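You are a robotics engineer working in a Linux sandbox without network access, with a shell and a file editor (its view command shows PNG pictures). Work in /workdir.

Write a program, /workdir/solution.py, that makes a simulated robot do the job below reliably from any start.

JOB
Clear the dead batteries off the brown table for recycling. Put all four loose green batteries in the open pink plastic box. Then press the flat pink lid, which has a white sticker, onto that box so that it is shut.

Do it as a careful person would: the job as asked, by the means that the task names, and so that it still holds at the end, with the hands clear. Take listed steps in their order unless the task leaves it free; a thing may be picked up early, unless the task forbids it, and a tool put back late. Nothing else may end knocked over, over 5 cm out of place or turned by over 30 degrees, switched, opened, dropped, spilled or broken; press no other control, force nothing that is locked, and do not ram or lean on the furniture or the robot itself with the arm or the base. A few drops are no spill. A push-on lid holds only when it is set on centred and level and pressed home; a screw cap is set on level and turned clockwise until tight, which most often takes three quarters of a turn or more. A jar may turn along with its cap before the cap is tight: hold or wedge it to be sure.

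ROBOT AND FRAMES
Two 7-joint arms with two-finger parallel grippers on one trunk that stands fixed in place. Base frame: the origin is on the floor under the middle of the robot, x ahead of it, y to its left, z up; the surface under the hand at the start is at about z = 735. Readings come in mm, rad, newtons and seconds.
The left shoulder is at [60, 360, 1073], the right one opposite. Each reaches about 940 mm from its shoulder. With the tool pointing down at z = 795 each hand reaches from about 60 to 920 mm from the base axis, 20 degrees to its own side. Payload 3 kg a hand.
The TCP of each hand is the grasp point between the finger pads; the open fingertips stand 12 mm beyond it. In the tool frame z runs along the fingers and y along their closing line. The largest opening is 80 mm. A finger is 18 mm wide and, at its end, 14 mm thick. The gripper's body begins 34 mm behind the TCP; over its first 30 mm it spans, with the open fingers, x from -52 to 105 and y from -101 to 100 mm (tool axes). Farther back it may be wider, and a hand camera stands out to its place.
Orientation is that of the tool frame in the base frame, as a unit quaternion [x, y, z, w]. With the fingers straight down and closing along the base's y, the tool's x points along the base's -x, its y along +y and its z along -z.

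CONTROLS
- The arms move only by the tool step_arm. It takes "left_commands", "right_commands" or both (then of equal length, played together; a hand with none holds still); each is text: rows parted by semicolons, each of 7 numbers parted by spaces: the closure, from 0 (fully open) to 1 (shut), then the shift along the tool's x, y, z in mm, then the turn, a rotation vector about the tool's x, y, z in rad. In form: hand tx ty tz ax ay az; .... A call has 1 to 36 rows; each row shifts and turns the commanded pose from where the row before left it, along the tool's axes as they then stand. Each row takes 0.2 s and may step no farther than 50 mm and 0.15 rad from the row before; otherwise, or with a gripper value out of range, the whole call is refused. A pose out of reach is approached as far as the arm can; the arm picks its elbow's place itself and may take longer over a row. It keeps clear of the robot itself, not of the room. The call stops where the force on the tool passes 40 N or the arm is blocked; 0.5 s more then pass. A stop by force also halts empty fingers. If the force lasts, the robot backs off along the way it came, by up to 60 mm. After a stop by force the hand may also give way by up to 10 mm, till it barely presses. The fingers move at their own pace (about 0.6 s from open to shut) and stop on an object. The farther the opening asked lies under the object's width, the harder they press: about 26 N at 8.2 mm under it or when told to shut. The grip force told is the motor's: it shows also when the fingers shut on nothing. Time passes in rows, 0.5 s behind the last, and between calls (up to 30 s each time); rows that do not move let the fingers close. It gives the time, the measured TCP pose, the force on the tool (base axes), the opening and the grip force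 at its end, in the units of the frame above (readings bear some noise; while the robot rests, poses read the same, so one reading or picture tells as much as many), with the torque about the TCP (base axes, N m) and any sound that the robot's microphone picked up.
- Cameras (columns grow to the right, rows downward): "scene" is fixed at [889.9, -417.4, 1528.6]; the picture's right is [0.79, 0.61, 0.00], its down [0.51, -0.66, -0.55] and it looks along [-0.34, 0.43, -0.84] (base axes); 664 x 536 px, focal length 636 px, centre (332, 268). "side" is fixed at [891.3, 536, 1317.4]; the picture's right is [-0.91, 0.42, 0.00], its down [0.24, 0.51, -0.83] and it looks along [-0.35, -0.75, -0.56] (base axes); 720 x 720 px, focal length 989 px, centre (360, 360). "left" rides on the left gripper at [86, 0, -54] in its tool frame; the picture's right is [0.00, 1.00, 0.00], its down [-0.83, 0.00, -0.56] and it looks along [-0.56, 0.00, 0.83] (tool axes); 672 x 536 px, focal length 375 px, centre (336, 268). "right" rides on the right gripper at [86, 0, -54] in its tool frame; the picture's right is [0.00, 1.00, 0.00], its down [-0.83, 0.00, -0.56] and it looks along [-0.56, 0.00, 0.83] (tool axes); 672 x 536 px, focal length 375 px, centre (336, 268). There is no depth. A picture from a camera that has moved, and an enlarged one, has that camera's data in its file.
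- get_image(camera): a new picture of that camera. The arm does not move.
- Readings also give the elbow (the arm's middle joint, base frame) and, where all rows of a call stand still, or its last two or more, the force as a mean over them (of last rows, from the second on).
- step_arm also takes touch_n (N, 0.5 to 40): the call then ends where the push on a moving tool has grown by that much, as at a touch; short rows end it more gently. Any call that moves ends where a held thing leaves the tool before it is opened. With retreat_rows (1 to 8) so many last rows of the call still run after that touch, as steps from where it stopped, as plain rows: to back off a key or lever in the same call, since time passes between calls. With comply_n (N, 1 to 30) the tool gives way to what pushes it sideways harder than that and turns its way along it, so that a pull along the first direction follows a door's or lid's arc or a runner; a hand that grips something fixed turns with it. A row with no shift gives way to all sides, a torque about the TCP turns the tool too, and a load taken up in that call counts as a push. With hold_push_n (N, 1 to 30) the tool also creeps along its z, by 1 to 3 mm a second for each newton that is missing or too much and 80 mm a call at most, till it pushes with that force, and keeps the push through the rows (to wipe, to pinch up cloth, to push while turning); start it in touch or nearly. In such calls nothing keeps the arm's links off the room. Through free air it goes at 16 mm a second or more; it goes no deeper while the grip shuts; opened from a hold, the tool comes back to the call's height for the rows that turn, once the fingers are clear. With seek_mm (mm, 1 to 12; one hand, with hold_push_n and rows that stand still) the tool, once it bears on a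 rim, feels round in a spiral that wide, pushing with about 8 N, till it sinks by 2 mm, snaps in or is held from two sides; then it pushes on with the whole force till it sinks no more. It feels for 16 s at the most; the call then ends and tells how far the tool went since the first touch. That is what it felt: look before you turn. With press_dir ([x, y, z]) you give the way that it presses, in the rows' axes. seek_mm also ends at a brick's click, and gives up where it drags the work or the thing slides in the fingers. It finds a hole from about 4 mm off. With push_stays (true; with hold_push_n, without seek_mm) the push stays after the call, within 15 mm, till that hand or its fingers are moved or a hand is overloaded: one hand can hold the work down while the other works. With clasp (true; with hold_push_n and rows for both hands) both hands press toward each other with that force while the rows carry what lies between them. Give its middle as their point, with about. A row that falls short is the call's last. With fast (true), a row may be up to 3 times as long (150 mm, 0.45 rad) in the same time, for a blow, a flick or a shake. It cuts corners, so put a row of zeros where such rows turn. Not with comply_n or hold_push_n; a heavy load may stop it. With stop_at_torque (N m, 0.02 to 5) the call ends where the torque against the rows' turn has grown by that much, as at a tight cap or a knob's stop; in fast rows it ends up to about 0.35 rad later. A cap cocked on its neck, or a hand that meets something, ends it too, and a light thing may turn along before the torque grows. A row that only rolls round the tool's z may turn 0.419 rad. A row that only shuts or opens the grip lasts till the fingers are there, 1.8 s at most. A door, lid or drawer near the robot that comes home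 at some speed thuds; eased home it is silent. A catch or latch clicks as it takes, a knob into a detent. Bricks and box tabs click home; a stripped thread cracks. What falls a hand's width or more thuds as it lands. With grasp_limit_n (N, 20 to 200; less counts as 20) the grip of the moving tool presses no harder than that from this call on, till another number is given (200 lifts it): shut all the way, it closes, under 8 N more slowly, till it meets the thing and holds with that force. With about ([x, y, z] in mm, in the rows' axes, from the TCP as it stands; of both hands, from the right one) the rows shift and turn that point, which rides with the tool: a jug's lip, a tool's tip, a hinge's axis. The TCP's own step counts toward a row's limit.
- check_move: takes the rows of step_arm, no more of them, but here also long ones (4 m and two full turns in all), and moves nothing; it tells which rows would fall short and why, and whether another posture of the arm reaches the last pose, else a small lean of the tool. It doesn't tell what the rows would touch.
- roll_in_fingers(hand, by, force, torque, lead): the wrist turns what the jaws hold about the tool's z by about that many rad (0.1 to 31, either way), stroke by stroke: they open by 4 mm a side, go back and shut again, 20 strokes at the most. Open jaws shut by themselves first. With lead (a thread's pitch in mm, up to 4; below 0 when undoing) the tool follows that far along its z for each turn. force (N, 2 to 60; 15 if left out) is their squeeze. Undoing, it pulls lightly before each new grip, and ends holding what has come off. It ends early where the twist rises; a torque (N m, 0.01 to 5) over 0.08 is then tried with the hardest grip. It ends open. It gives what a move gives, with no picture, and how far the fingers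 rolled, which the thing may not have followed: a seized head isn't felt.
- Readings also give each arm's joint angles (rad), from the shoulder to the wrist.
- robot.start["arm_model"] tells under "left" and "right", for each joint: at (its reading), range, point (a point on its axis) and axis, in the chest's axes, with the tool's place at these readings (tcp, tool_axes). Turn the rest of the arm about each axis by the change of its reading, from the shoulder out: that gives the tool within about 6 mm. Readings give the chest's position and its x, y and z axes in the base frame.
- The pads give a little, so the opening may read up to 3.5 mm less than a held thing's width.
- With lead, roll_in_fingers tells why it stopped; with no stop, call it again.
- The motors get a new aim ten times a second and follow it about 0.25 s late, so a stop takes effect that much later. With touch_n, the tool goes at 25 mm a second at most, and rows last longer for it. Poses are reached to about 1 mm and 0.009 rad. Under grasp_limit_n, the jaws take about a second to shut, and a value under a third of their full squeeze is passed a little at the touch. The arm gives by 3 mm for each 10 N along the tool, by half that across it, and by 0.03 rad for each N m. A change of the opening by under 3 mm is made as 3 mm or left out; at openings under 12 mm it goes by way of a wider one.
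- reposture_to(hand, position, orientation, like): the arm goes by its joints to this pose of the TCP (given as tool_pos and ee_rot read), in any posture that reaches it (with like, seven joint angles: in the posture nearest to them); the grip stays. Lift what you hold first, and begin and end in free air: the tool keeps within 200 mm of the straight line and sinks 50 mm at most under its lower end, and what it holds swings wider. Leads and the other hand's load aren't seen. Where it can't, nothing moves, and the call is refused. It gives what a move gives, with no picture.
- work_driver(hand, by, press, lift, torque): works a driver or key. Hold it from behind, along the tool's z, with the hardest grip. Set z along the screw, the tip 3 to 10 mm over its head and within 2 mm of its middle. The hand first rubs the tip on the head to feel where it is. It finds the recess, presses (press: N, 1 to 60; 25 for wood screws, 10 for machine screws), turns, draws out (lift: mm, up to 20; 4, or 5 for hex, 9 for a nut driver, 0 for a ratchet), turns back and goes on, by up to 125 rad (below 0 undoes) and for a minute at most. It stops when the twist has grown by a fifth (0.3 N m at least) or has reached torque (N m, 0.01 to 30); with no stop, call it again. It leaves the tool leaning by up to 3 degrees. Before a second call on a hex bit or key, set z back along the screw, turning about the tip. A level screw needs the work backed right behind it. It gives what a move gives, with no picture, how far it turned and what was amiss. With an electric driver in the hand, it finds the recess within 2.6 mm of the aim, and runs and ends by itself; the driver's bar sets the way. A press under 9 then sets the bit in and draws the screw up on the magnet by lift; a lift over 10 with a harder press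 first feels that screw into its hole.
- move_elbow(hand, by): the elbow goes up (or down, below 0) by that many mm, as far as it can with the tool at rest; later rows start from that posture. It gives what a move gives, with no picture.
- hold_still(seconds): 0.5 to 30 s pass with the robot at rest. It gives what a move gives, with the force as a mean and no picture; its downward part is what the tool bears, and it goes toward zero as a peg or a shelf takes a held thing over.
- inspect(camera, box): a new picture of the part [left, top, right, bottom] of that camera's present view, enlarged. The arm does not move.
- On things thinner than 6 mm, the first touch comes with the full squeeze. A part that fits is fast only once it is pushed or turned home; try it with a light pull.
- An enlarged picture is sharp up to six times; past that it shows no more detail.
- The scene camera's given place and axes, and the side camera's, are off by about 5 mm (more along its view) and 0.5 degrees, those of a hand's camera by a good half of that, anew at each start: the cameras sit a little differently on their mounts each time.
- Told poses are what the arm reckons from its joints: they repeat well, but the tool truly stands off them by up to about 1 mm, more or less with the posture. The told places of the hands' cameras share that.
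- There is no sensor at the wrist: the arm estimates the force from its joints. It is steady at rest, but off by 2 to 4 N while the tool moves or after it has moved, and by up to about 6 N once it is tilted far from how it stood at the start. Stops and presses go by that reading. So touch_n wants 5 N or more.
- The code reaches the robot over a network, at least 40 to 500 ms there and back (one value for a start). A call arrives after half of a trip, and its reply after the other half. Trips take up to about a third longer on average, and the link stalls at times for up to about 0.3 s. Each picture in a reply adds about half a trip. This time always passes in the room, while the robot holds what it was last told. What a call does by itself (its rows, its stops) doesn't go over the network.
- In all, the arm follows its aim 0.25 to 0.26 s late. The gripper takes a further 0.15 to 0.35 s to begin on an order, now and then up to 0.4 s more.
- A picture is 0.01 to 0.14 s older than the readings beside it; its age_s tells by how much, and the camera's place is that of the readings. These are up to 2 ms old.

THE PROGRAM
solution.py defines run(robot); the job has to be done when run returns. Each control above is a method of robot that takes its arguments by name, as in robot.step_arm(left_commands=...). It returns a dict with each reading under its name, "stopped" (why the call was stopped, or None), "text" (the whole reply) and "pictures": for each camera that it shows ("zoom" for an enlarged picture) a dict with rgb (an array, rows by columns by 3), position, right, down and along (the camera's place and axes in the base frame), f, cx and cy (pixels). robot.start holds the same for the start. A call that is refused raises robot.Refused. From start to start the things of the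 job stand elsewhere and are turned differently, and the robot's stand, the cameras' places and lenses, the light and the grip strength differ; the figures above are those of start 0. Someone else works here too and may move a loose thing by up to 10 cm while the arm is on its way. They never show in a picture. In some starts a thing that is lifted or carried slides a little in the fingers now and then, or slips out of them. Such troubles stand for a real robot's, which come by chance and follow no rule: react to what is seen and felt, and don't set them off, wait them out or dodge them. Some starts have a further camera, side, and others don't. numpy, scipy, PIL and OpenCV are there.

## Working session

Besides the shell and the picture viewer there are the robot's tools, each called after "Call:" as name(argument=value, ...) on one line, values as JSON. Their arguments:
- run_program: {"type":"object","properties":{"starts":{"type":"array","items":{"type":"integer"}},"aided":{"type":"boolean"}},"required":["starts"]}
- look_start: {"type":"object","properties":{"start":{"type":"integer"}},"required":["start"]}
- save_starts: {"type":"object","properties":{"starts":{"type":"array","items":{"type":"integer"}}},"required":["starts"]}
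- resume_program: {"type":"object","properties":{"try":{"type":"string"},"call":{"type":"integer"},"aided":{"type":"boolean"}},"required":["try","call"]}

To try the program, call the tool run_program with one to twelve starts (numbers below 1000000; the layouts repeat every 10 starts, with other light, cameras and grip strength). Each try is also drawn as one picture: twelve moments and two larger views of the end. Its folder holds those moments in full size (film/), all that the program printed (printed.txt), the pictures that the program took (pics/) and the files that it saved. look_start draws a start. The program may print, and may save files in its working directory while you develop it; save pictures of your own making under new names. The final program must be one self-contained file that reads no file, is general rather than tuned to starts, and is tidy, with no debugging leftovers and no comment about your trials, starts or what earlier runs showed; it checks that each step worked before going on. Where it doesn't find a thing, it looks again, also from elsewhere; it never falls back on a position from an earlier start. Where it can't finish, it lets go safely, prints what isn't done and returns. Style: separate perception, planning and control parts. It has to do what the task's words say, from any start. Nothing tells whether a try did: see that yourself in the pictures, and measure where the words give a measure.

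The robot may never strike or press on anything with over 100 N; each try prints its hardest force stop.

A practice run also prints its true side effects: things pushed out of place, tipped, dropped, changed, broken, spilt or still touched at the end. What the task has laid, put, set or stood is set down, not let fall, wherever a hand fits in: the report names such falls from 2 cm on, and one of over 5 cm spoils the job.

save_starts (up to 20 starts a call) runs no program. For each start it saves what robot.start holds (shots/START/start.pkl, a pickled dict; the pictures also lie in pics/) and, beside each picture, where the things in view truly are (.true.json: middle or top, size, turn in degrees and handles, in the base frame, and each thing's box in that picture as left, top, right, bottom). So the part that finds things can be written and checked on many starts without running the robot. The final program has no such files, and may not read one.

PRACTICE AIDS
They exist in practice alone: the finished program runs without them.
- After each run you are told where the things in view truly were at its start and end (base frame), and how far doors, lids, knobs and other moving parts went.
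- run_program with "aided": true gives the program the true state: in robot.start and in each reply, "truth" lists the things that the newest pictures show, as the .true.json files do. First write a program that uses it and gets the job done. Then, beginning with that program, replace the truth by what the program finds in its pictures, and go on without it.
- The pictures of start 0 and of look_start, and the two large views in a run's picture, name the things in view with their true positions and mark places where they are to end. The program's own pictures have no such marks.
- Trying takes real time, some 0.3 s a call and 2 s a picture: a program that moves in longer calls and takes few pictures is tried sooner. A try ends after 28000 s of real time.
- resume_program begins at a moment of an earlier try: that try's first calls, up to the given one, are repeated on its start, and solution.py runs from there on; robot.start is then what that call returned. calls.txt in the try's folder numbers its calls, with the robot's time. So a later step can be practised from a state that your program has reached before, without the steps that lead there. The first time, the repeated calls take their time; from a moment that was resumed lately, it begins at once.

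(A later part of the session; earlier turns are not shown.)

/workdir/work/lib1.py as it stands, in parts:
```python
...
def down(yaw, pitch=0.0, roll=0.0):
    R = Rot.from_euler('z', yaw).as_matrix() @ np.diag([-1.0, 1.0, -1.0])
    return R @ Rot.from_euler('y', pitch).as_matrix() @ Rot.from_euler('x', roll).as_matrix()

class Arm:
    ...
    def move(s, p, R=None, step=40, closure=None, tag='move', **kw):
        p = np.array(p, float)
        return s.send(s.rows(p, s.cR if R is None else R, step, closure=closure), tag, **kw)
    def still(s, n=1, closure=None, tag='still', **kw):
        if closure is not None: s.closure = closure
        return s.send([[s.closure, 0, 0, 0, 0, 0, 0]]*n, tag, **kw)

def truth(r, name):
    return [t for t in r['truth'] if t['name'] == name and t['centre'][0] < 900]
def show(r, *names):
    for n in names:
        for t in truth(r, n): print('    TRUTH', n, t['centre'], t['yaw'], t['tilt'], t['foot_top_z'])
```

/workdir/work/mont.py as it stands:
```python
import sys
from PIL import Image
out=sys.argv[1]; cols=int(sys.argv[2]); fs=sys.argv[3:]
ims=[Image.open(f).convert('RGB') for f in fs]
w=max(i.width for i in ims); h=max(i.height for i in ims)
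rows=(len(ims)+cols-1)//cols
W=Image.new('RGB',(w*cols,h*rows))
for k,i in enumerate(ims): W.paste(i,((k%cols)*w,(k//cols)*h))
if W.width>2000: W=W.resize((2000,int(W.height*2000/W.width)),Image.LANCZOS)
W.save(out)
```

```bash
cd /workdir; D=$(ls -d runs/* | tail -1); echo $D; cut -c1-220 $D/printed.txt
```

```text
runs/005_start5
still left cmd [727.9 200.6 803.7] err [ 0.1 -0.1  0. ] [ 0.08 -0.08  0.  ] stopped  F [0.0, 0.6, -0.6] M [0.07, -0.04, -0.14] gap 72.7 37.1 t 21.1 []
==== offset 0 6
move left cmd [665.4  35.2 787. ] err [-0.2 -0.3  0.1] [ 0.16  0.05 -0.39] stopped  F [0.8, 0.5, 0.8] M [0.06, 0.14, -0.04] gap 72.7 37.0 t 22.9 []
touch left cmd [665.4  35.2 770. ] err [ 0.1 -0.6 10.2] [0.16 0.05 0.03] stopped stopped in row 8 (left hand): the force on the tool changed  F [0.6, -0.2, 1.8] M [0.14, -0.03, -0.11] gap 72.7 36.9 t 25.1 []
push5 left cmd [665.5  34.6 780.2] err [-0.1  0.5 -0.1] [-0.26  0.01  0.  ] stopped  F [-0.1, -0.3, 4.6] M [0.12, -0.07, -0.1] gap 72.7 37.0 t 27.3 []
push8 left cmd [665.4  35.1 780.1] err [ 0.1 -0.1 -0.1] [ 0.1  -0.05 -0.  ] stopped  F [0.8, -0.4, 7.8] M [0.15, -0.01, -0.09] gap 72.7 37.3 t 29.5 []
push12 left cmd [665.5  35.  780. ] err [ 0.9 -0.7 -0.2] [-0.05 -0.1   0.  ] stopped  F [0.4, -0.1, 11.5] M [0.19, 0.04, -0.12] gap 72.7 36.3 t 31.7 []
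push16 left cmd [666.4  34.3 779.8] err [ 0.5 -0.2 -0.1] [0. 0. 0.] stopped  F [-0.5, -0.3, 16.4] M [0.19, 0.04, -0.13] gap 72.7 37.4 t 33.9 []
    TRUTH box lid [667.0, 34.0, 768.0] -57.0 1 [765.0, 771.0]
    TRUTH plastic box [664.0, 32.0, 751.0] 123.0 0 [735.0, 767.0]
move left cmd [666.9  34.1 797.7] err [-2.   1.6 -8.9] [0. 0. 0.] stopped  F [0.7, -0.1, 0.6] M [0.08, 0.03, -0.09] gap 72.7 36.6 t 34.9 []
still left cmd [666.9  34.1 797.7] err [-1.9  1.3 -8.5] [0. 0. 0.] stopped  F [0.5, -0.2, 0.8] M [0.1, 0.01, -0.08] gap 72.7 36.4 t 35.7 []
==== offset 0 4.5
move left cmd [666.1  33.4 787. ] err [ 0.5 -0.6  0.7] [-0.11 -0.2   0.03] stopped  F [0.9, -0.1, 1.0] M [0.01, 0.07, -0.04] gap 72.7 37.0 t 36.7 []
touch left cmd [666.1  33.4 770. ] err [ 0.4 -0.9 10.1] [-0.05 -0.1   0.03] stopped stopped in row 7 (left hand): the force on the tool changed  F [0.7, 0.5, 1.4] M [-0.04, 0.17, -0.04] gap 72.7 36.7 t 38.7 []
push5 left cmd [666.5  32.5 780.1] err [ 0.1  0.2 -0.1] [-0.16 -0.05 -0.  ] stopped  F [0.8, -0.4, 4.5] M [0.02, 0.24, -0.03] gap 72.7 37.0 t 40.9 []
push8 left cmd [666.6  32.7 780. ] err [0.2 0.1 0. ] [0. 0. 0.] stopped  F [0.4, 0.3, 7.7] M [0.01, 0.28, -0.03] gap 72.7 37.3 t 43.1 []
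push12 left cmd [666.8  32.8 780. ] err [ 0.3 -0.3 -0.2] [0. 0. 0.] stopped  F [0.3, 1.2, 12.9] M [0.05, 0.34, -0.04] gap 72.7 37.1 t 45.4 []
push16 left cmd [667.1  32.5 779.8] err [ 0.8 -0.4 -0.1] [-0.05 -0.1   0.  ] stopped  F [0.8, 0.2, 14.4] M [-0.01, 0.31, -0.03] gap 72.7 37.0 t 47.6 []
    TRUTH box lid [668.0, 32.0, 768.0] -57.0 1 [766.0, 771.0]
    TRUTH plastic box [664.0, 31.0, 751.0] 123.0 0 [735.0, 767.0]
move left cmd [667.9  32.1 797.7] err [-2.1  0.9 -8.7] [0.21 0.15 0.  ] stopped  F [-0.2, 0.5, -0.4] M [-0.01, 0.02, -0.06] gap 72.7 37.2 t 48.7 []
still left cmd [667.9  32.1 797.7] err [-2.1  0.8 -8.5] [ 0.05  0.1  -0.  ] stopped  F [0.0, 0.4, -0.1] M [0.0, 0.04, -0.06] gap 72.7 36.7 t 49.5 []
==== offset 0 3.5
move left cmd [665.3  32.8 787. ] err [ 0.  -0.3  0.5] [0.31 0.09 0.03] stopped  F [-0.2, 0.6, -0.8] M [-0.01, 0.06, -0.06] gap 72.7 36.7 t 50.5 []
touch left cmd [665.3  32.8 770. ] err [ 0.7 -0.5 10.3] [ 0.05 -0.16  0.03] stopped stopped in row 8 (left hand): the force on the tool changed  F [0.9, 1.4, -0.4] M [-0.08, 0.2, -0.01] gap 72.7 36.6 t 52.8 []
push5 left cmd [666.   32.3 780.3] err [ 0.6  0.2 -0.2] [-0.04  0.41  0.  ] stopped  F [0.1, 1.2, 5.0] M [-0.27, 0.1, -0.05] gap 72.7 36.8 t 55.0 []
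push8 left cmd [666.6  32.5 780.1] err [ 0.2 -0.2 -0.1] [ 0.05 -0.16 -0.  ] stopped  F [0.1, 1.8, 8.4] M [-0.22, 0.13, -0.04] gap 72.7 36.9 t 57.2 []
push12 left cmd [666.8  32.3 780. ] err [ 0.7 -0.4 -0.1] [0. 0. 0.] stopped  F [-0.1, 1.9, 11.8] M [-0.18, 0.18, -0.04] gap 72.7 37.0 t 59.4 []
push16 left cmd [667.5  31.9 779.9] err [ 0.3  0.  -0.2] [0. 0. 0.] stopped  F [-0.6, 1.7, 15.2] M [-0.15, 0.23, -0.05] gap 72.7 36.7 t 61.6 []
    TRUTH box lid [668.0, 32.0, 768.0] -57.0 1 [765.0, 771.0]
    TRUTH plastic box [666.0, 31.0, 751.0] 123.0 0 [735.0, 767.0]
move left cmd [667.8  31.9 797.7] err [-2.3  1.8 -9.6] [ 0.31  0.09 -0.  ] stopped  F [-0.2, 2.1, -0.9] M [-0.08, 0.09, -0.05] gap 72.7 37.3 t 62.5 []
still left cmd [667.8  31.9 797.7] err [-2.   0.9 -9.4] [ 0.37  0.19 -0.  ] stopped  F [0.2, 2.1, -0.8] M [-0.11, 0.08, -0.09] gap 72.7 37.0 t 63.3 []
==== offset 0 2.5
move left cmd [666.4  31.3 787. ] err [-0.2  0.5  0.3] [0.   0.   0.03] stopped  F [-0.5, 1.5, 0.0] M [0.01, 0.08, -0.11] gap 72.7 36.6 t 64.3 []
touch left cmd [666.4  31.3 770. ] err [ 0.5 -0.4 10.2] [-0.1   0.05  0.03] stopped stopped in row 8 (left hand): the force on the tool changed  F [-0.2, 1.8, -0.1] M [-0.07, -0.03, 0.06] gap 72.7 36.7 t 66.5 []
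push5 left cmd [666.9  30.9 780.2] err [ 0.2  0.4 -0.1] [0. 0. 0.] stopped  F [-0.9, 1.5, 4.3] M [-0.08, 0.02, 0.06] gap 72.7 37.2 t 68.7 []
push8 left cmd [667.1  31.3 780.1] err [ 0.1 -0.3 -0.2] [ 0.1  -0.05 -0.  ] stopped  F [-2.9, 2.6, 9.8] M [-0.06, 0.08, 0.06] gap 72.7 36.9 t 70.9 []
push12 left cmd [667.2  31.  779.9] err [ 0.7 -0.5 -0.2] [-0.05 -0.1   0.  ] stopped  F [-1.2, 2.6, 11.0] M [-0.05, 0.09, 0.06] gap 72.7 37.1 t 73.1 []
push16 left cmd [667.9  30.5 779.7] err [ 0.5 -0.4 -0.1] [-0.16 -0.05 -0.  ] stopped  F [-1.5, 2.3, 15.8] M [-0.13, 0.09, 0.06] gap 72.7 37.3 t 75.3 []
    TRUTH box lid [669.0, 30.0, 768.0] -57.0 1 [766.0, 770.0]
    TRUTH plastic box [666.0, 30.0, 751.0] 123.0 0 [735.0, 767.0]
move left cmd [668.4  30.1 797.6] err [ -2.2   1.5 -10.1] [ 0.21  0.15 -0.  ] stopped  F [0.3, 1.1, -0.5] M [-0.03, 0.07, -0.06] gap 72.7 36.8 t 76.3 []
still left cmd [668.4  30.1 797.6] err [-2.1  1.3 -9.8] [ 0.21  0.15 -0.  ] stopped  F [0.1, 1.1, -0.7] M [-0.02, 0.05, -0.07] gap 72.7 36.9 t 77.1 []
==== offset 0 1.5
move left cmd [665.6  30.7 787. ] err [-0.3  0.2  0.9] [0.   0.   0.03] stopped  F [0.6, 1.2, -0.8] M [0.0, 0.07, -0.02] gap 72.7 36.7 t 78.1 []
touch left cmd [665.6  30.7 770. ] err [ 0.7 -0.7 11.2] [ 0.04 -0.41  0.03] stopped stopped in row 8 (left hand): the force on the tool changed  F [-0.1, 1.1, 1.0] M [-0.11, 0.02, -0.08] gap 72.7 36.8 t 80.3 []
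push5 left cmd [666.3  30.  781.2] err [ 0.3  0.  -0.2] [-0.2   0.11 -0.  ] stopped  F [-0.5, 1.6, 5.2] M [0.04, -0.14, -0.07] gap 72.7 36.9 t 82.5 []
push8 left cmd [666.6  30.  781. ] err [-0.2 -0.1 -0.3] [ 0.05 -0.16  0.  ] stopped  F [0.4, 1.5, 8.7] M [0.09, -0.09, -0.04] gap 72.7 37.1 t 84.7 []
push12 left cmd [666.4  29.9 780.7] err [ 0.2 -0.3 -0.3] [-0.26  0.01 -0.  ] stopped  F [-0.5, 2.2, 12.0] M [0.03, -0.04, -0.04] gap 72.7 37.2 t 86.9 []
push16 left cmd [666.6  29.6 780.4] err [ 0.4 -0.3 -0.8] [ 0.2  -0.11  0.  ] stopped  F [-1.8, 2.9, 16.6] M [0.16, -0.05, -0.01] gap 72.7 36.6 t 89.1 ['heard: snap']
    TRUTH box lid [667.0, 29.0, 768.0] -57.0 0 [766.0, 770.0]
    TRUTH plastic box [669.0, 30.0, 751.0] 122.0 0 [735.0, 767.0]
open left cmd [667.   29.3 779.6] err [-0.3  0.   0.2] [0. 0. 0.] stopped  F [0.5, 1.7, 0.3] M [-0.12, 0.09, -0.05] gap 79.9 0.1 t 91.3 []
move left cmd [667.   29.3 819.6] err [ -1.2   1.9 -10. ] [-0.14  0.47 -0.  ] stopped  F [1.1, 2.2, -0.2] M [-0.16, 0.17, -0.06] gap 79.9 0.1 t 92.1 []
still left cmd [667.   29.3 819.6] err [-0.7  1.1 -8.6] [-0.14  0.47 -0.  ] stopped  F [0.4, 1.7, 0.9] M [-0.1, 0.16, -0.08] gap 79.9 0.0 t 92.9 []
    TRUTH box lid [667.0, 29.0, 768.0] -57.0 0 [766.0, 770.0]
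    TRUTH plastic box [668.0, 30.0, 751.0] 122.0 0 [735.0, 767.0]
move left cmd [668.  30. 790.] err [-0.2 -0.2 -0.6] [ 0.26  0.25 -0.23] stopped  F [-0.3, 0.7, 0.5] M [-0.01, 0.03, -0.05] gap 0.0 25.2 t 94.4 []
still left cmd [668.  30. 790.] err [-0.3 -0.2 -0.6] [ 0.26  0.25 -0.23] stopped  F [-0.6, 0.7, 0.5] M [-0.02, 0.0, -0.05] gap 0.0 25.5 t 95.6 []
touch left cmd [668.  30. 770.] err [ 0.4 -0.5 12.7] [ 0.26  0.25 -0.23] stopped stopped in row 9 (left hand): the force on the tool changed  F [-0.3, 0.5, 0.4] M [0.03, -0.05, 0.0] gap 0.0 25.5 t 98.0 []
push10 left cmd [668.4  29.5 782.7] err [ 0.4 -0.2 -0.3] [-0.22 -0.4  -0.1 ] stopped  F [-1.5, 2.0, 10.3] M [0.0, -0.06, -0.01] gap 0.0 25.2 t 100.2 []
    TRUTH box lid [668.0, 29.0, 768.0] -57.0 0 [766.0, 770.0]
    TRUTH plastic box [670.0, 30.0, 751.0] 122.0 0 [735.0, 767.0]
push15 left cmd [668.8  29.3 782.4] err [ 0.4 -0.1 -0.2] [-0.05 -0.1  -0.  ] stopped  F [-2.0, 1.2, 13.6] M [0.02, -0.03, 0.0] gap 0.0 25.9 t 102.5 []
    TRUTH box lid [668.0, 28.0, 768.0] -57.0 0 [766.0, 770.0]
    TRUTH plastic box [670.0, 29.0, 751.0] 122.0 0 [735.0, 767.0]
push20 left cmd [669.2  29.2 782.2] err [ 0.6 -0.4 -0.2] [-0.11 -0.2  -0.  ] stopped  F [-1.9, 2.5, 18.8] M [0.07, 0.0, -0.01] gap 0.0 25.6 t 104.9 []
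    TRUTH box lid [669.0, 28.0, 768.0] -57.0 0 [766.0, 770.0]
    TRUTH plastic box [671.0, 29.0, 751.0] 122.0 0 [735.0, 767.0]
push25 left cmd [669.8  28.8 782. ] err [ 0.8 -0.6 -0.1] [-0.06 -0.1   0.1 ] stopped  F [-3.0, 2.3, 25.2] M [0.06, 0.02, 0.0] gap 0.0 25.2 t 107.3 []
    TRUTH box lid [670.0, 27.0, 768.0] -57.0 0 [766.0, 770.0]
    TRUTH plastic box [672.0, 29.0, 751.0] 122.0 0 [735.0, 767.0]
push30 left cmd [670.6  28.2 781.9] err [ 0.9 -0.5 -0.1] [-0.16 -0.05 -0.  ] stopped  F [-3.4, 1.9, 30.0] M [0.06, 0.05, 0.0] gap 0.0 25.3 t 109.6 []
    TRUTH box lid [671.0, 27.0, 768.0] -57.0 0 [766.0, 770.0]
    TRUTH plastic box [673.0, 28.0, 751.0] 122.0 0 [735.0, 767.0]
move left cmd [671.5  27.7 831.8] err [ -3.8   2.5 -17.4] [ 0.33  0.6  -0.1 ] stopped  F [0.2, 2.7, -0.2] M [-0.23, 0.11, -0.03] gap 0.0 25.9 t 110.8 []
    TRUTH box lid [670.0, 27.0, 768.0] -57.0 0 [766.0, 770.0]
    TRUTH plastic box [672.0, 28.0, 751.0] 122.0 0 [735.0, 767.0]
```

```bash
cd /workdir; sed -n 24,41p runs/004_start5/calls.txt; 
cat work/lib1.py > solution.py; cat >> solution.py <<'EOF'

def run(robot):
    sh = {'r': robot.start}
    L = Arm(robot, 'left', sh); L.closure = 0
    L.still(2); L.cp, L.cR = L.pos, L.R
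    R = down(math.radians(-57))
    r = robot.get_image(camera='left'); show(r, 'box lid', 'plastic box')
    b = np.array(truth(r, 'plastic box')[0]['centre'])
    L.move([b[0], b[1], 790], R, closure=1)
    L.still(3)
    L.move([b[0], b[1], 770], step=1.5, touch_n=5, tag='touch')
    for f in (10, 15, 20, 25, 30):
        L.still(8, hold_push_n=f, tag='push%d' % f)
        show(robot.get_image(camera='left'), 'box lid', 'plastic box')
    L.move(L.cp+[0, 0, 50])
    L.still(2, closure=0); L.cp, L.cR = L.pos, L.R
    r = robot.get_image(camera='left'); show(r, 'box lid', 'plastic box')
    b = np.array(truth(r, 'box lid')[0]['centre'])
    L.move([b[0], b[1], 800], R)
    L.move([b[0], b[1], 779.5], R)
    L.still(1, closure=1)
    L.move(L.cp+[0, 0, 8], step=3)
    r = robot.get_image(camera='left'); show(r, 'box lid', 'plastic box')
    L.move(L.cp+[0, 0, -8], step=3)
    L.still(1, closure=0)
    L.move(L.cp+[0, 0, 40])
EOF
```

```text
24 27.1 s step_arm
25 27.1 s get_image
26 29.8 s step_arm
27 29.9 s get_image
28 31.6 s step_arm
29 32.4 s step_arm
30 32.5 s get_image
31 33.9 s step_arm
32 35.1 s step_arm
33 36.5 s step_arm
34 38.7 s step_arm
35 40.9 s step_arm
36 43.1 s step_arm
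37 45.4 s step_arm
38 47.6 s step_arm
39 48.6 s step_arm
40 50.0 s step_arm
41 50.1 s get_image
```

Call:
resume_program(try="runs/004_start5", call=30, aided=true)

```text
start 5: the program ran to its end; ended at 60 s after 26 calls; force stops 0; side effects: none; picture: runs/006_start5/film.png
truly, at the start (base frame, mm): battery middle [596.0, -109.0, 742.0], turned -70.0 degrees; plastic box middle [662.0, 33.0, 751.0], turned 123.0 degrees; battery middle [591.0, 176.0, 742.0], turned -20.0 degrees; battery middle [733.0, -98.0, 742.0], turned -45.0 degrees; battery middle [545.0, 80.0, 742.0], turned -90.0 degrees; box lid middle [728.0, 200.0, 737.0], turned -90.0 degrees; cross screwdriver middle [750.0, 360.0, 750.0], turned -20.0 degrees
truly, at the end (base frame, mm): battery middle [596.0, -109.0, 742.0], turned -70.0 degrees; plastic box middle [665.0, 29.0, 751.0], turned 123.0 degrees; battery middle [733.0, -98.0, 742.0], turned -45.0 degrees; battery middle [545.0, 80.0, 742.0], turned -90.0 degrees; box lid middle [664.0, 28.0, 769.0], turned -57.0 degrees; box lid middle [976.0, 126.0, 763.0], turned -88.0 degrees; pencil middle [978.0, -56.0, 743.0], turned -91.0 degrees; plastic box middle [978.0, 126.0, 748.0], turned -88.0 degrees; box lid middle [986.0, -56.0, 768.0], turned -91.0 degrees; plastic box middle [988.0, -56.0, 751.0], turned -91.0 degrees; eraser middle [978.0, 160.0, 745.0], turned -84.0 degrees; cross screwdriver middle [750.0, 360.0, 750.0], turned -20.0 degrees; pencil middle [996.0, -56.0, 743.0], turned -91.0 degrees
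0 [767.0, 771.0]
    TRUTH plastic box [664.0, 31.0, 751.0] 123.0 0 [735.0, 767.0]
push20 left cmd [663.8  30.7 783.3] err [ 0.9 -0.4  0.1] [-0.16 -0.05 -0.  ] stopped  F [-2.1, 2.6, 19.3] M [-0.14, 0.26, 0.01] gap 0.0 25.5 t 45.0 []
    TRUTH box lid [663.0, 29.0, 769.0] -57.0 0 [767.0, 771.0]
    TRUTH plastic box [665.0, 31.0, 751.0] 123.0 0 [735.0, 767.0]
push25 left cmd [664.7  30.3 783.4] err [ 0.8 -0.4 -0.3] [ 0.05 -0.16  0.  ] stopped  F [-3.0, 3.4, 26.2] M [-0.09, 0.29, 0.01] gap 0.0 24.8 t 47.4 []
    TRUTH box lid [664.0, 29.0, 769.0] -57.0 0 [767.0, 771.0]
    TRUTH plastic box [665.0, 30.0, 751.0] 123.0 0 [735.0, 767.0]
push30 left cmd [665.5  29.9 783.1] err [ 0.6 -0.5  0.2] [-0.05 -0.1  -0.  ] stopped  F [-2.0, 3.5, 30.7] M [-0.1, 0.28, 0.02] gap 0.0 24.9 t 49.8 []
    TRUTH box lid [665.0, 28.0, 769.0] -57.0 0 [767.0, 771.0]
    TRUTH plastic box [666.0, 30.0, 751.0] 123.0 0 [735.0, 767.0]
move left cmd [666.1  29.4 833.3] err [ -3.3   2.7 -19.5] [ 0.17  0.56 -0.  ] stopped  F [-0.1, 1.7, -1.4] M [-0.1, 0.03, -0.03] gap 0.0 25.5 t 51.0 []
still left cmd [666.1  29.4 833.3] err [ -3.2   2.6 -18.8] [ 0.17  0.56 -0.  ] stopped  F [-0.4, 1.8, -1.1] M [-0.11, 0.01, -0.04] gap 79.6 0.2 t 52.6 []
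    TRUTH box lid [664.0, 29.0, 769.0] -57.0 0 [767.0, 771.0]
    TRUTH plastic box [666.0, 30.0, 751.0] 123.0 0 [735.0, 767.0]
move left cmd [664.  29. 800.] err [-0.3 -0.3  0.1] [0.12 0.46 0.03] stopped  F [-1.3, 1.7, 0.2] M [-0.1, 0.01, -0.03] gap 79.6 0.1 t 53.5 []
move left cmd [664.   29.  779.5] err [ 0.1 -0.7  1. ] [0.06 0.36 0.03] stopped  F [-1.4, 1.0, 0.4] M [0.01, -0.02, -0.01] gap 79.6 0.1 t 54.3 []
still left cmd [664.   29.  779.5] err [-0.8  0.  -0.5] [0.12 0.46 0.03] stopped  F [-0.9, 0.6, 0.3] M [0.05, 0.04, 0.11] gap 72.7 36.3 t 56.0 []
move left cmd [664.   29.  787.5] err [-0.5 -0.3  0.1] [0.12 0.46 0.03] stopped  F [-1.8, 0.6, -0.3] M [0.07, -0.1, 0.06] gap 72.7 37.2 t 57.2 []
    TRUTH box lid [664.0, 28.0, 778.0] -57.0 0 [776.0, 780.0]
    TRUTH plastic box [665.0, 29.0, 759.0] 123.0 0 [743.0, 775.0]
move left cmd [664.   29.  779.5] err [-0.4 -0.1 -0.2] [0.12 0.46 0.03] stopped  F [-1.5, 1.1, 0.1] M [0.06, -0.01, 0.15] gap 72.7 36.6 t 58.6 []
still left cmd [664.   29.  779.5] err [-0.4 -0.1 -0.1] [0.12 0.46 0.03] stopped  F [-1.6, 1.1, 0.3] M [0.06, -0.02, 0.16] gap 79.9 0.0 t 59.6 []
move left cmd [664.   29.  819.5] err [-0.3 -0.1 -0.4] [0.12 0.46 0.03] stopped  F [-1.4, 0.0, -1.2] M [0.04, -0.14, -0.06] gap 79.9 0.2 t 60.4 []
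```

```bash
cd /workdir; D=$(ls -d runs/* | tail -1); echo $D; cut -c1-200 $D/printed.txt | head -12
```

```text
runs/006_start5
still left cmd [659.6  32.8 805.2] err [-0.1 -0.4 -0.3] [0.16 0.05 0.  ] stopped  F [-1.0, 0.2, -1.0] M [0.16, -0.1, -0.04] gap 79.9 0.0 t 33.6 []
    TRUTH box lid [661.0, 31.0, 769.0] -57.0 0 [767.0, 771.0]
    TRUTH plastic box [662.0, 32.0, 751.0] 123.0 0 [735.0, 767.0]
move left cmd [662.  32. 790.] err [0.3 0.  0.1] [-0.05 -0.1   0.03] stopped  F [0.9, 0.5, 0.0] M [-0.05, 0.13, 0.0] gap 0.0 24.9 t 35.1 []
still left cmd [662.  32. 790.] err [ 0.3 -0.1  0. ] [-0.05 -0.1   0.03] stopped  F [0.9, 0.5, -0.1] M [-0.05, 0.13, 0.0] gap 0.0 25.5 t 36.3 []
touch left cmd [662.  32. 770.] err [ 0.3 -0.1 13.8] [0.   0.   0.03] stopped stopped in row 6 (left hand): the force on the tool changed  F [0.9, 1.3, 0.6] M [-0.16, 0.21, 0.02] gap 0.0 25.9 t 38.1 [
push10 left cmd [662.3  31.9 783.8] err [ 0.8 -0.5 -0.3] [-0.16 -0.3  -0.  ] stopped  F [0.1, 1.8, 9.4] M [-0.15, 0.2, 0.01] gap 0.0 25.5 t 40.3 []
    TRUTH box lid [662.0, 30.0, 769.0] -57.0 0 [767.0, 771.0]
    TRUTH plastic box [663.0, 32.0, 751.0] 123.0 0 [735.0, 767.0]
push15 left cmd [663.1  31.4 783.5] err [ 0.7 -0.7 -0.2] [ 0.05 -0.16  0.  ] stopped  F [-1.5, 3.0, 14.6] M [-0.14, 0.23, 0.02] gap 0.0 24.7 t 42.7 []
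    TRUTH box lid [662.0, 30.0, 769.0] -57.0 0 [767.0, 771.0]
    TRUTH plastic box [664.0, 31.0, 751.0] 123.0 0 [735.0, 767.0]
```

```bash
cd /workdir; cat work/lib1.py > solution.py; cat >> solution.py <<'EOF'

def run(robot):
    sh = {'r': robot.start}
    L, Rr = Arm(robot, 'left', sh), Arm(robot, 'right', sh)
    box = truth(robot.start, 'plastic box')[0]
    bats = sorted(truth(robot.start, 'battery'), key=lambda t: -t['centre'][1])
    Rr.move([500, -400, 1050], down(0))
    def rel(r):
        b = truth(r, 'plastic box')[0]; a = math.radians(b['yaw'])
        u = np.array([math.cos(a), math.sin(a), 0]); v = np.array([-math.sin(a), math.cos(a), 0])
        print('   BOX', b['centre'], b['yaw'], [(round(float((np.array(t['centre'])-b['centre'])@u), 1), round(float((np.array(t['centre'])-b['centre'])@v), 1), t['centre'][2], t['yaw']) for t in truth(r, 'battery') if np.linalg.norm(np.array(t['centre'])-b['centre']) < 70])
        return b, u
    plan = [(-26, -26), (4, -20), (12, -6), (25, 25)]
    for k, t in enumerate(bats):
        A = L
        if k == 3:
            L.move([500, 350, 1000], down(0)); A = Rr
        c = t['centre']; R = down(math.radians(t['yaw']+90))
        A.move([c[0], c[1], 810], R, closure=0.55)
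        robot.get_image(camera=A.hand)
        A.move([c[0], c[1], 749.5], step=25)
        A.still(1, closure=1, tag='grip')
        A.move([c[0], c[1], 800], step=25)
        robot.get_image(camera=A.hand)
        b = np.array(box['centre']); R = down(math.radians(box['yaw']-90))
        A.move([b[0], b[1], 800], R)
        box, u = rel(robot.get_image(camera=A.hand)); b = np.array(box['centre'])
        p = b + plan[k][0]*u
        A.move([p[0], p[1], 790])
        A.move([p[0], p[1], 758], step=12)
        A.move([p[0], p[1], 745], step=2, touch_n=5, tag='touch')
        rel(robot.get_image(camera=A.hand))
        if plan[k][0] != plan[k][1]:
            p = b + plan[k][1]*u
            A.move([p[0], p[1], A.cp[2]+1], step=3)
            rel(robot.get_image(camera=A.hand))
        A.still(1, closure=1-18.5/80, tag='open')
        A.still(2)
        A.move([p[0], p[1], 800], step=15)
        rel(robot.get_image(camera=A.hand))
        A.still(10)
        rel(robot.get_image(camera=A.hand))
EOF
```

```text
(no output)
```

Call:
run_program(starts=[5], aided=true)

```text
start 5: the program ran to its end; ended at 85 s after 78 calls; force stops 0; side effects: none; picture: runs/007_start5/film.png
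truly, at the start (base frame, mm): battery middle [596.0, -109.0, 742.0], turned -70.0 degrees; plastic box middle [662.0, 33.0, 751.0], turned 123.0 degrees; battery middle [591.0, 176.0, 742.0], turned -20.0 degrees; battery middle [733.0, -98.0, 742.0], turned -45.0 degrees; battery middle [545.0, 80.0, 742.0], turned -90.0 degrees; box lid middle [728.0, 200.0, 737.0], turned -90.0 degrees; cross screwdriver middle [750.0, 360.0, 750.0], turned -20.0 degrees
truly, at the end (base frame, mm): battery middle [649.0, 55.0, 746.0], turned -57.0 degrees; plastic box middle [662.0, 33.0, 751.0], turned 123.0 degrees; battery middle [690.0, -10.0, 746.0], turned -57.0 degrees; battery middle [733.0, -98.0, 742.0], turned -45.0 degrees; battery middle [673.0, 17.0, 746.0], turned -57.0 degrees; box lid middle [728.0, 200.0, 737.0], turned -90.0 degrees; cross screwdriver middle [750.0, 360.0, 750.0], turned -20.0 degrees; box lid middle [976.0, 126.0, 763.0], turned -88.0 degrees; plastic box middle [978.0, 126.0, 748.0], turned -88.0 degrees; eraser middle [978.0, 160.0, 745.0], turned -84.0 degrees; pencil middle [978.0, -56.0, 743.0], turned -91.0 degrees; box lid middle [986.0, -56.0, 768.0], turned -91.0 degrees; plastic box middle [988.0, -56.0, 751.0], turned -91.0 degrees; pencil middle [996.0, -56.0, 743.0], turned -91.0 degrees
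51.3, -0.1, 746.0, -57.0), (-19.4, -0.5, 746.0, -57.0)]
move left cmd [ 500.  350. 1000.] err [ 2.  14.8 39.4] [-0.23  0.   -1.03] stopped  F [-1.1, 0.3, -1.2] M [0.07, -0.09, -0.04] gap 18.0 0.0 t 65.0 []
move right cmd [ 596. -109.  810.] err [-0.3 -0.4 -0.5] [ 0.06 -0.34  0.04] stopped  F [0.5, 1.6, -0.6] M [-0.18, 0.12, 0.03] gap 36.4 0.1 t 68.3 []
move right cmd [ 596.  -109.   749.5] err [ 0.3 -1.  -0.5] [-0.11 -0.02  0.15] stopped  F [1.2, 1.7, -0.4] M [-0.26, 0.22, -0.03] gap 36.4 0.1 t 69.7 []
grip right cmd [ 596.  -109.   749.5] err [-0.3 -0.3  0.5] [-0.21 -0.15  0.15] stopped  F [0.8, 2.1, -0.2] M [-0.26, 0.22, -0.14] gap 13.0 36.8 t 71.6 []
move right cmd [ 596. -109.  800.] err [-0.1 -0.3 -0.8] [-0.11 -0.02 -0.08] stopped  F [0.7, 1.3, -1.5] M [-0.14, 0.02, -0.16] gap 13.0 37.3 t 72.8 []
move right cmd [662.  33. 800.] err [-0.3  0.1 -0.6] [-0.04 -0.25 -0.01] stopped  F [0.8, 1.7, -0.7] M [-0.23, 0.11, 0.04] gap 13.0 36.5 t 74.6 []
   BOX [662.0, 33.0, 751.0] 123.0 [(-0.5, -0.8, 793.0, -57.0), (-51.3, -0.1, 746.0, -57.0), (-19.4, -0.5, 746.0, -57.0)]
move right cmd [648.4  54.  790. ] err [ 0.5 -0.8  0.1] [-0.12 -0.39 -0.12] stopped  F [1.1, -0.2, -1.4] M [-0.12, 0.27, -0.06] gap 13.0 36.9 t 75.5 []
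move right cmd [648.4  54.  758. ] err [ 0.1 -0.2 -0.3] [-0.01 -0.36 -0.12] stopped  F [0.7, 1.6, -0.5] M [-0.28, 0.12, -0.02] gap 13.0 37.0 t 76.7 []
touch right cmd [648.4  54.  745. ] err [ 0.2 -0.3  7.5] [-0.04 -0.25 -0.12] stopped stopped in row 5 (right hand): the force on the tool changed F [2.1, 1.6, 0.9] M [-0.14, 0.26, 0.0] gap 13.0 37.1 t 78.2 []
   BOX [662.0, 33.0, 751.0] 123.0 [(24.7, -0.5, 746.0, -57.0), (-51.3, -0.1, 746.0, -57.0), (-19.4, -0.5, 746.0, -57.0)]
open right cmd [648.6  53.7 752.5] err [0. 0. 0.] [0. 0. 0.] stopped  F [2.1, 1.4, 0.8] M [-0.14, 0.25, 0.0] gap 18.0 0.1 t 79.8 []
still right cmd [648.6  53.7 752.5] err [0. 0. 0.] [0. 0. 0.] stopped  F [2.2, 1.6, 0.7] M [-0.16, 0.27, 0.0] gap 18.0 0.0 t 80.8 []
move right cmd [648.4  54.  800. ] err [ 0.1  0.  -0.4] [0. 0. 0.] stopped  F [1.1, 1.4, 0.3] M [-0.09, 0.24, -0.16] gap 18.0 0.0 t 82.2 []
   BOX [662.0, 33.0, 751.0] 123.0 [(25.5, -1.1, 746.0, -57.0), (-51.3, -0.1, 746.0, -57.0), (-19.4, -0.5, 746.0, -57.0)]
still right cmd [648.4  54.  800. ] err [ 0.1  0.  -0.3] [0. 0. 0.] stopped  F [0.6, 1.5, 0.0] M [-0.1, 0.2, -0.17] gap 18.0 0.2 t 85.0 []
   BOX [662.0, 33.0, 751.0] 123.0 [(25.5, -1.1, 746.0, -57.0), (-51.3, -0.1, 746.0, -57.0), (-19.4, -0.5, 746.0, -57.0)]
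```

```bash
cd /workdir; D=$(ls -d runs/* | tail -1); echo $D; grep -E "BOX|grip|touch|open|heard" $D/printed.txt | cut -c1-220;  cd $D/pics; F=$(ls *.png | grep -v ^000); echo $F; python3 ../../../work/mont.py ../../../work/m1.png 4 $(echo $F | cut -d' ' -f1,2,3,6,10,11,13,16,20,23,24,26)
```

```text
runs/007_start5
grip left cmd [591.  176.  749.5] err [ 0.6  0.2 -0.1] [-0.07  0.09 -0.2 ] stopped  F [-0.4, -0.9, -0.6] M [0.26, 0.01, 0.06] gap 13.0 36.9 t 7.3 []
   BOX [662.0, 33.0, 751.0] 123.0 [(-0.5, -0.8, 789.0, -57.0)]
touch left cmd [676.2  11.2 745. ] err [ 0.2  0.  11.7] [ 0.07 -0.22 -0.12] stopped stopped in row 3 (left hand): the force on the tool changed  F [-0.9, 0.9, 0.4] M [-0.03, -0.06, 0.0] gap 12.6 37.4 t 13.7 []
   BOX [662.0, 33.0, 751.0] 123.0 [(-26.1, 0.2, 746.0, -57.0)]
open left cmd [676.4  11.2 756.7] err [ 0.  -0.1  0. ] [0. 0. 0.] stopped  F [-1.1, 1.1, 0.6] M [-0.06, -0.07, -0.02] gap 18.7 0.0 t 15.3 []
   BOX [662.0, 33.0, 751.0] 123.0 [(-26.6, -0.6, 746.0, -57.0)]
   BOX [662.0, 33.0, 751.0] 123.0 [(-26.6, -0.6, 746.0, -57.0)]
grip left cmd [545.   80.  749.5] err [-0.4  0.6 -0.4] [0.11 0.11 0.11] stopped  F [-2.1, -0.4, 1.1] M [0.05, -0.15, -0.05] gap 13.0 37.3 t 24.9 []
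   BOX [662.0, 33.0, 751.0] 123.0 [(-26.6, -0.6, 746.0, -57.0), (0.8, -0.5, 793.0, -56.0)]
touch left cmd [659.8  36.4 745. ] err [-0.2  0.4  8.1] [-0.11 -0.03  0.1 ] stopped stopped in row 4 (left hand): the force on the tool changed  F [-2.0, 0.6, -0.1] M [0.16, -0.11, -0.05] gap 13.0 37.0 t 31.6 []
   BOX [662.0, 33.0, 751.0] 123.0 [(-26.6, -0.6, 746.0, -57.0), (4.4, -0.5, 746.0, -57.0)]
   BOX [662.0, 33.0, 751.0] 123.0 [(-47.7, -0.0, 746.0, -57.0), (-19.4, -0.5, 747.0, -57.0)]
open left cmd [672.9  16.2 754.1] err [ 0.1  0.2 -0.4] [0. 0. 0.] stopped  F [-1.3, 0.9, -0.2] M [0.02, 0.01, -0.03] gap 18.0 0.0 t 35.3 []
   BOX [662.0, 33.0, 751.0] 123.0 [(-51.3, -0.1, 746.0, -57.0), (-19.4, -0.5, 746.0, -57.0)]
   BOX [662.0, 33.0, 751.0] 123.0 [(-51.3, -0.1, 746.0, -57.0), (-19.4, -0.5, 746.0, -57.0)]
grip left cmd [733.  -98.  749.5] err [-6.5 11.1 39.9] [ 0.02  0.26 -1.06] stopped  F [-1.4, 1.4, 0.0] M [-0.05, 0.02, -0.03] gap 0.0 29.1 t 44.8 []
   BOX [662.0, 33.0, 751.0] 123.0 [(-51.3, -0.1, 746.0, -57.0), (-19.4, -0.5, 746.0, -57.0)]
touch left cmd [655.5  43.1 745. ] err [-4.3 12.1 38.7] [ 0.3   0.21 -1.2 ] stopped  F [-0.3, 3.0, 0.3] M [-0.17, 0.0, 0.06] gap 0.0 29.3 t 53.3 []
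   BOX [662.0, 33.0, 751.0] 123.0 [(-51.3, -0.1, 746.0, -57.0), (-19.4, -0.5, 746.0, -57.0)]
   BOX [662.0, 33.0, 751.0] 123.0 [(-51.3, -0.1, 746.0, -57.0), (-19.4, -0.5, 746.0, -57.0)]
open left cmd [665.3  28.  746. ] err [-4.6 12.3 38.2] [ 0.3   0.21 -1.2 ] stopped  F [-0.4, 2.7, 0.3] M [-0.15, 0.09, 0.09] gap 18.0 0.1 t 56.8 []
   BOX [662.0, 33.0, 751.0] 123.0 [(-51.3, -0.1, 746.0, -57.0), (-19.4, -0.5, 746.0, -57.0)]
   BOX [662.0, 33.0, 751.0] 123.0 [(-51.3, -0.1, 746.0, -57.0), (-19.4, -0.5, 746.0, -57.0)]
grip right cmd [ 596.  -109.   749.5] err [-0.3 -0.3  0.5] [-0.21 -0.15  0.15] stopped  F [0.8, 2.1, -0.2] M [-0.26, 0.22, -0.14] gap 13.0 36.8 t 71.6 []
   BOX [662.0, 33.0, 751.0] 123.0 [(-0.5, -0.8, 793.0, -57.0), (-51.3, -0.1, 746.0, -57.0), (-19.4, -0.5, 746.0, -57.0)]
touch right cmd [648.4  54.  745. ] err [ 0.2 -0.3  7.5] [-0.04 -0.25 -0.12] stopped stopped in row 5 (right hand): the force on the tool changed F [2.1, 1.6, 0.9] M [-0.14, 0.26, 0.0] gap 13.0 37.1 t 78.2 []
   BOX [662.0, 33.0, 751.0] 123.0 [(24.7, -0.5, 746.0, -57.0), (-51.3, -0.1, 746.0, -57.0), (-19.4, -0.5, 746.0, -57.0)]
open right cmd [648.6  53.7 752.5] err [0. 0. 0.] [0. 0. 0.] stopped  F [2.1, 1.4, 0.8] M [-0.14, 0.25, 0.0] gap 18.0 0.1 t 79.8 []
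   BOX [662.0, 33.0, 751.0] 123.0 [(25.5, -1.1, 746.0, -57.0), (-51.3, -0.1, 746.0, -57.0), (-19.4, -0.5, 746.0, -57.0)]
   BOX [662.0, 33.0, 751.0] 123.0 [(25.5, -1.1, 746.0, -57.0), (-51.3, -0.1, 746.0, -57.0), (-19.4, -0.5, 746.0, -57.0)]
003_left.png 008_left.png 010_left.png 015_left.png 020_left.png 022_left.png 025_left.png 029_left.png 032_left.png 036_left.png 039_left.png 043_left.png 046_left.png 048_left.png 053_left.png 055_left.png 060_left.png 062_left.png 067_left.png 070_left.png 074_right.png 078_right.png 081_right.png 085_right.png 090_right.png 093_right.png
```

View /workdir/work/m1.png

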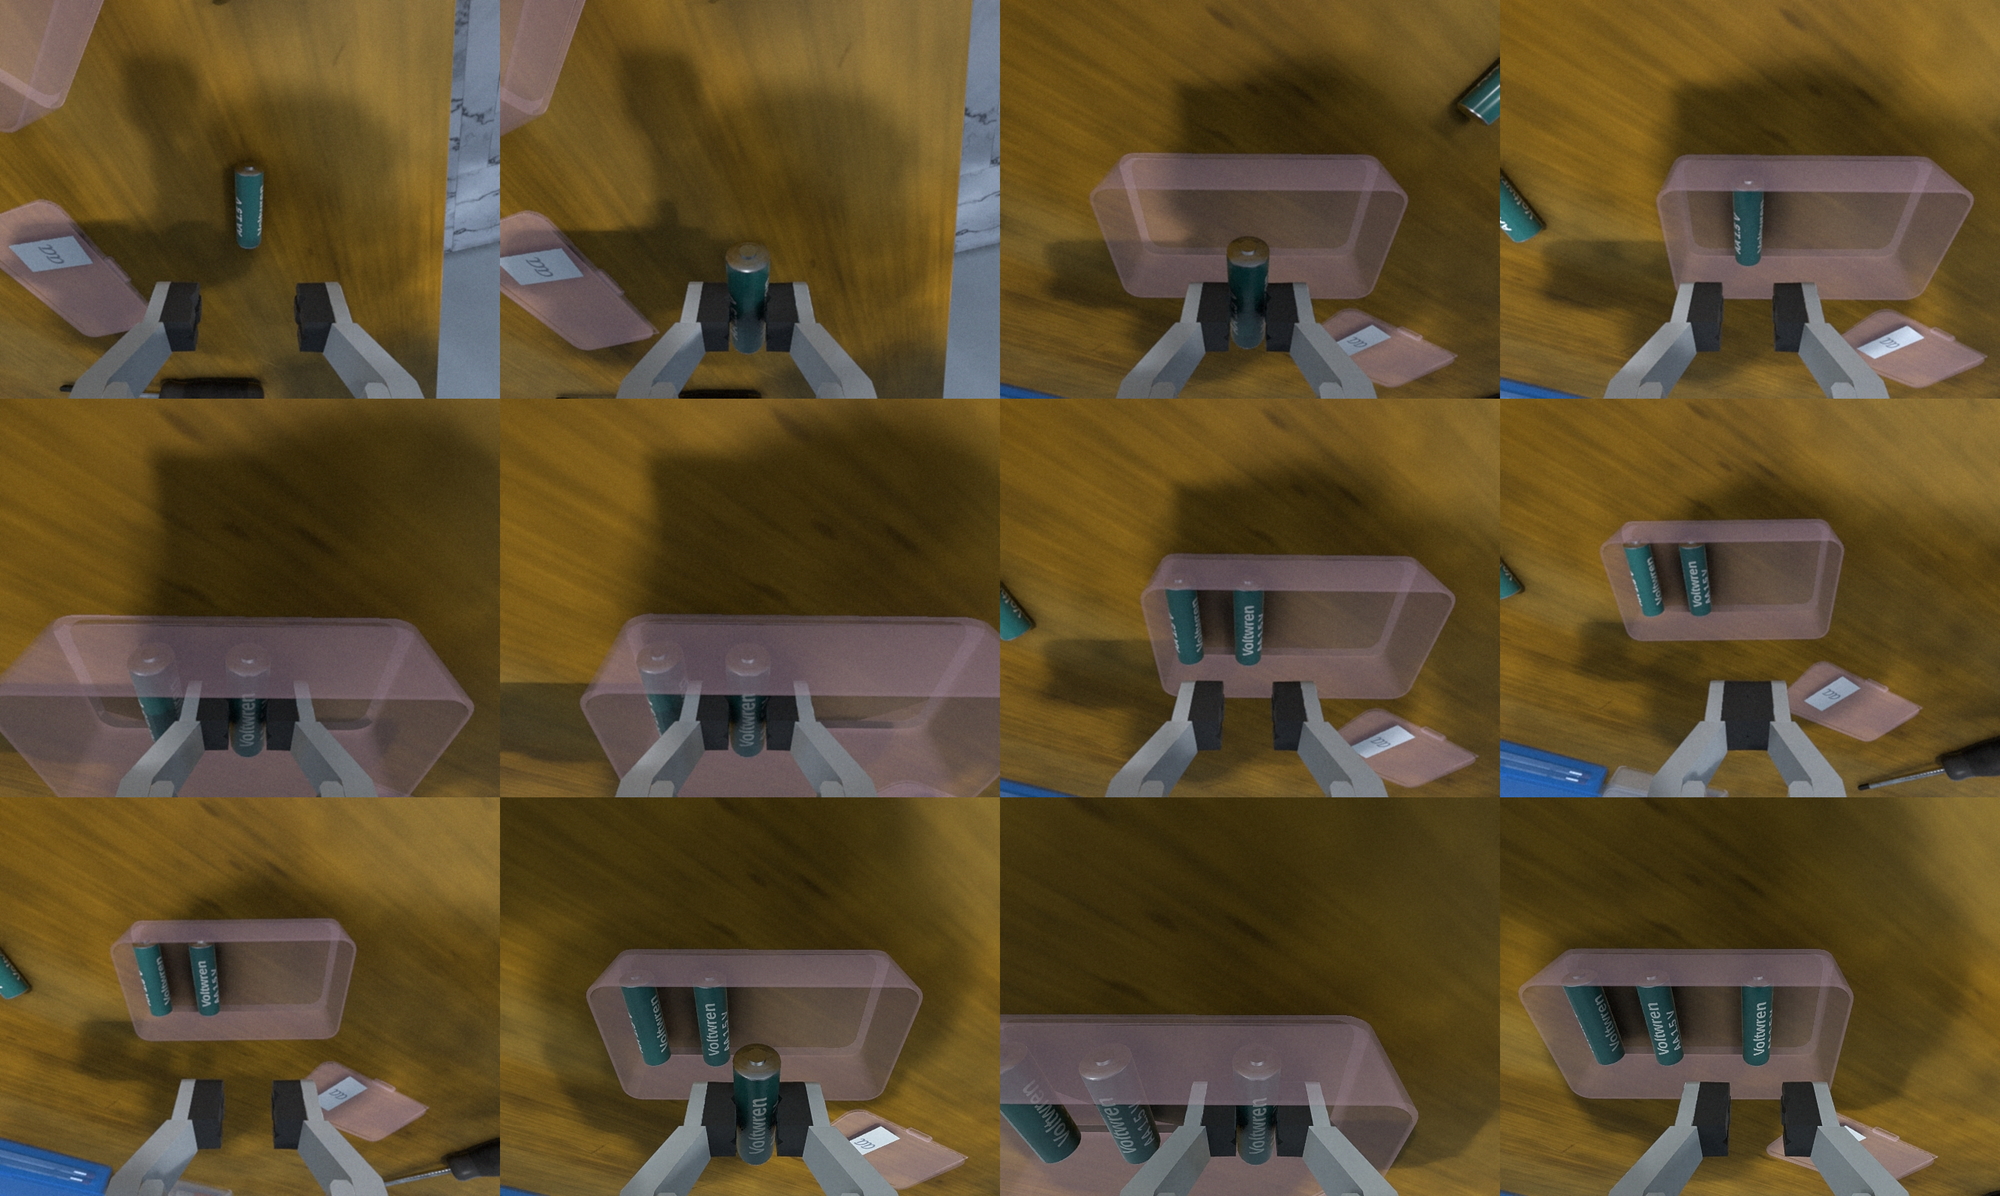

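```bash
cd /workdir; cat work/lib1.py > solution.py; cat >> solution.py <<'EOF'

def run(robot):
    import io, contextlib
    sh = {'r': robot.start}
    arms = {h: Arm(robot, h, sh) for h in ('left', 'right')}
    box = truth(robot.start, 'plastic box')[0]; lid = truth(robot.start, 'box lid')[0]
    bats = truth(robot.start, 'battery')
    data = []
    def shot(A, tag):
        r = robot.get_image(camera=A.hand)
        data.append(dict(tag=tag, hand=A.hand, pos=A.pos, R=A.R, cR=A.cR, gap=A.r[A.hand+'_finger_gap'], joints=A.r[A.hand+'_joint angles'], pic=r['pictures'][A.hand], truth=r['truth']))
    with contextlib.redirect_stdout(io.StringIO()):
        for h, sgn in (('left', 1), ('right', -1)):
            arms[h].move([400, 400*sgn, 1000], down(0))
        for h, sgn in (('left', 1), ('right', -1)):
            A = arms[h]; S = np.array([60, 360*sgn])
            A.move([480, 150*sgn, 990], down(0)); shot(A, 'survey')
            def look(t, tag, rel, z, closure=0):
                c = np.array(t['centre'][:2]); d = c-S; rho = np.linalg.norm(d)
                if rho > 850: return
                if rho > 780: c = S+d*780/rho
                az = math.atan2(d[1], d[0]); y = math.radians(t['yaw']+rel)
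                y = az+(y-az+math.pi/2) % math.pi-math.pi/2
                if abs(y-A.yaw) > 2.0: A.move(A.cp, down((y+A.yaw)/2))
                A.yaw = y
                A.move([c[0], c[1], z], down(y), closure=closure); A.still(1); shot(A, tag)
            A.yaw = 0
            for rel, z in ((0, 815), (45, 880), (90, 795), (135, 815)): look(box, 'box', rel, z)
            for rel, z in ((0, 795), (60, 850), (120, 800)): look(lid, 'lid', rel, z)
            t = min(bats, key=lambda t: np.linalg.norm(np.array(t['centre'][:2])-S))
            look(t, 'bat', 90, 800, 0.65)
            A.move([400, 400*sgn, 1000], down(0), closure=0)
    pickle.dump(data, open('data.pkl', 'wb'))
EOF
```

```text
(no output)
```

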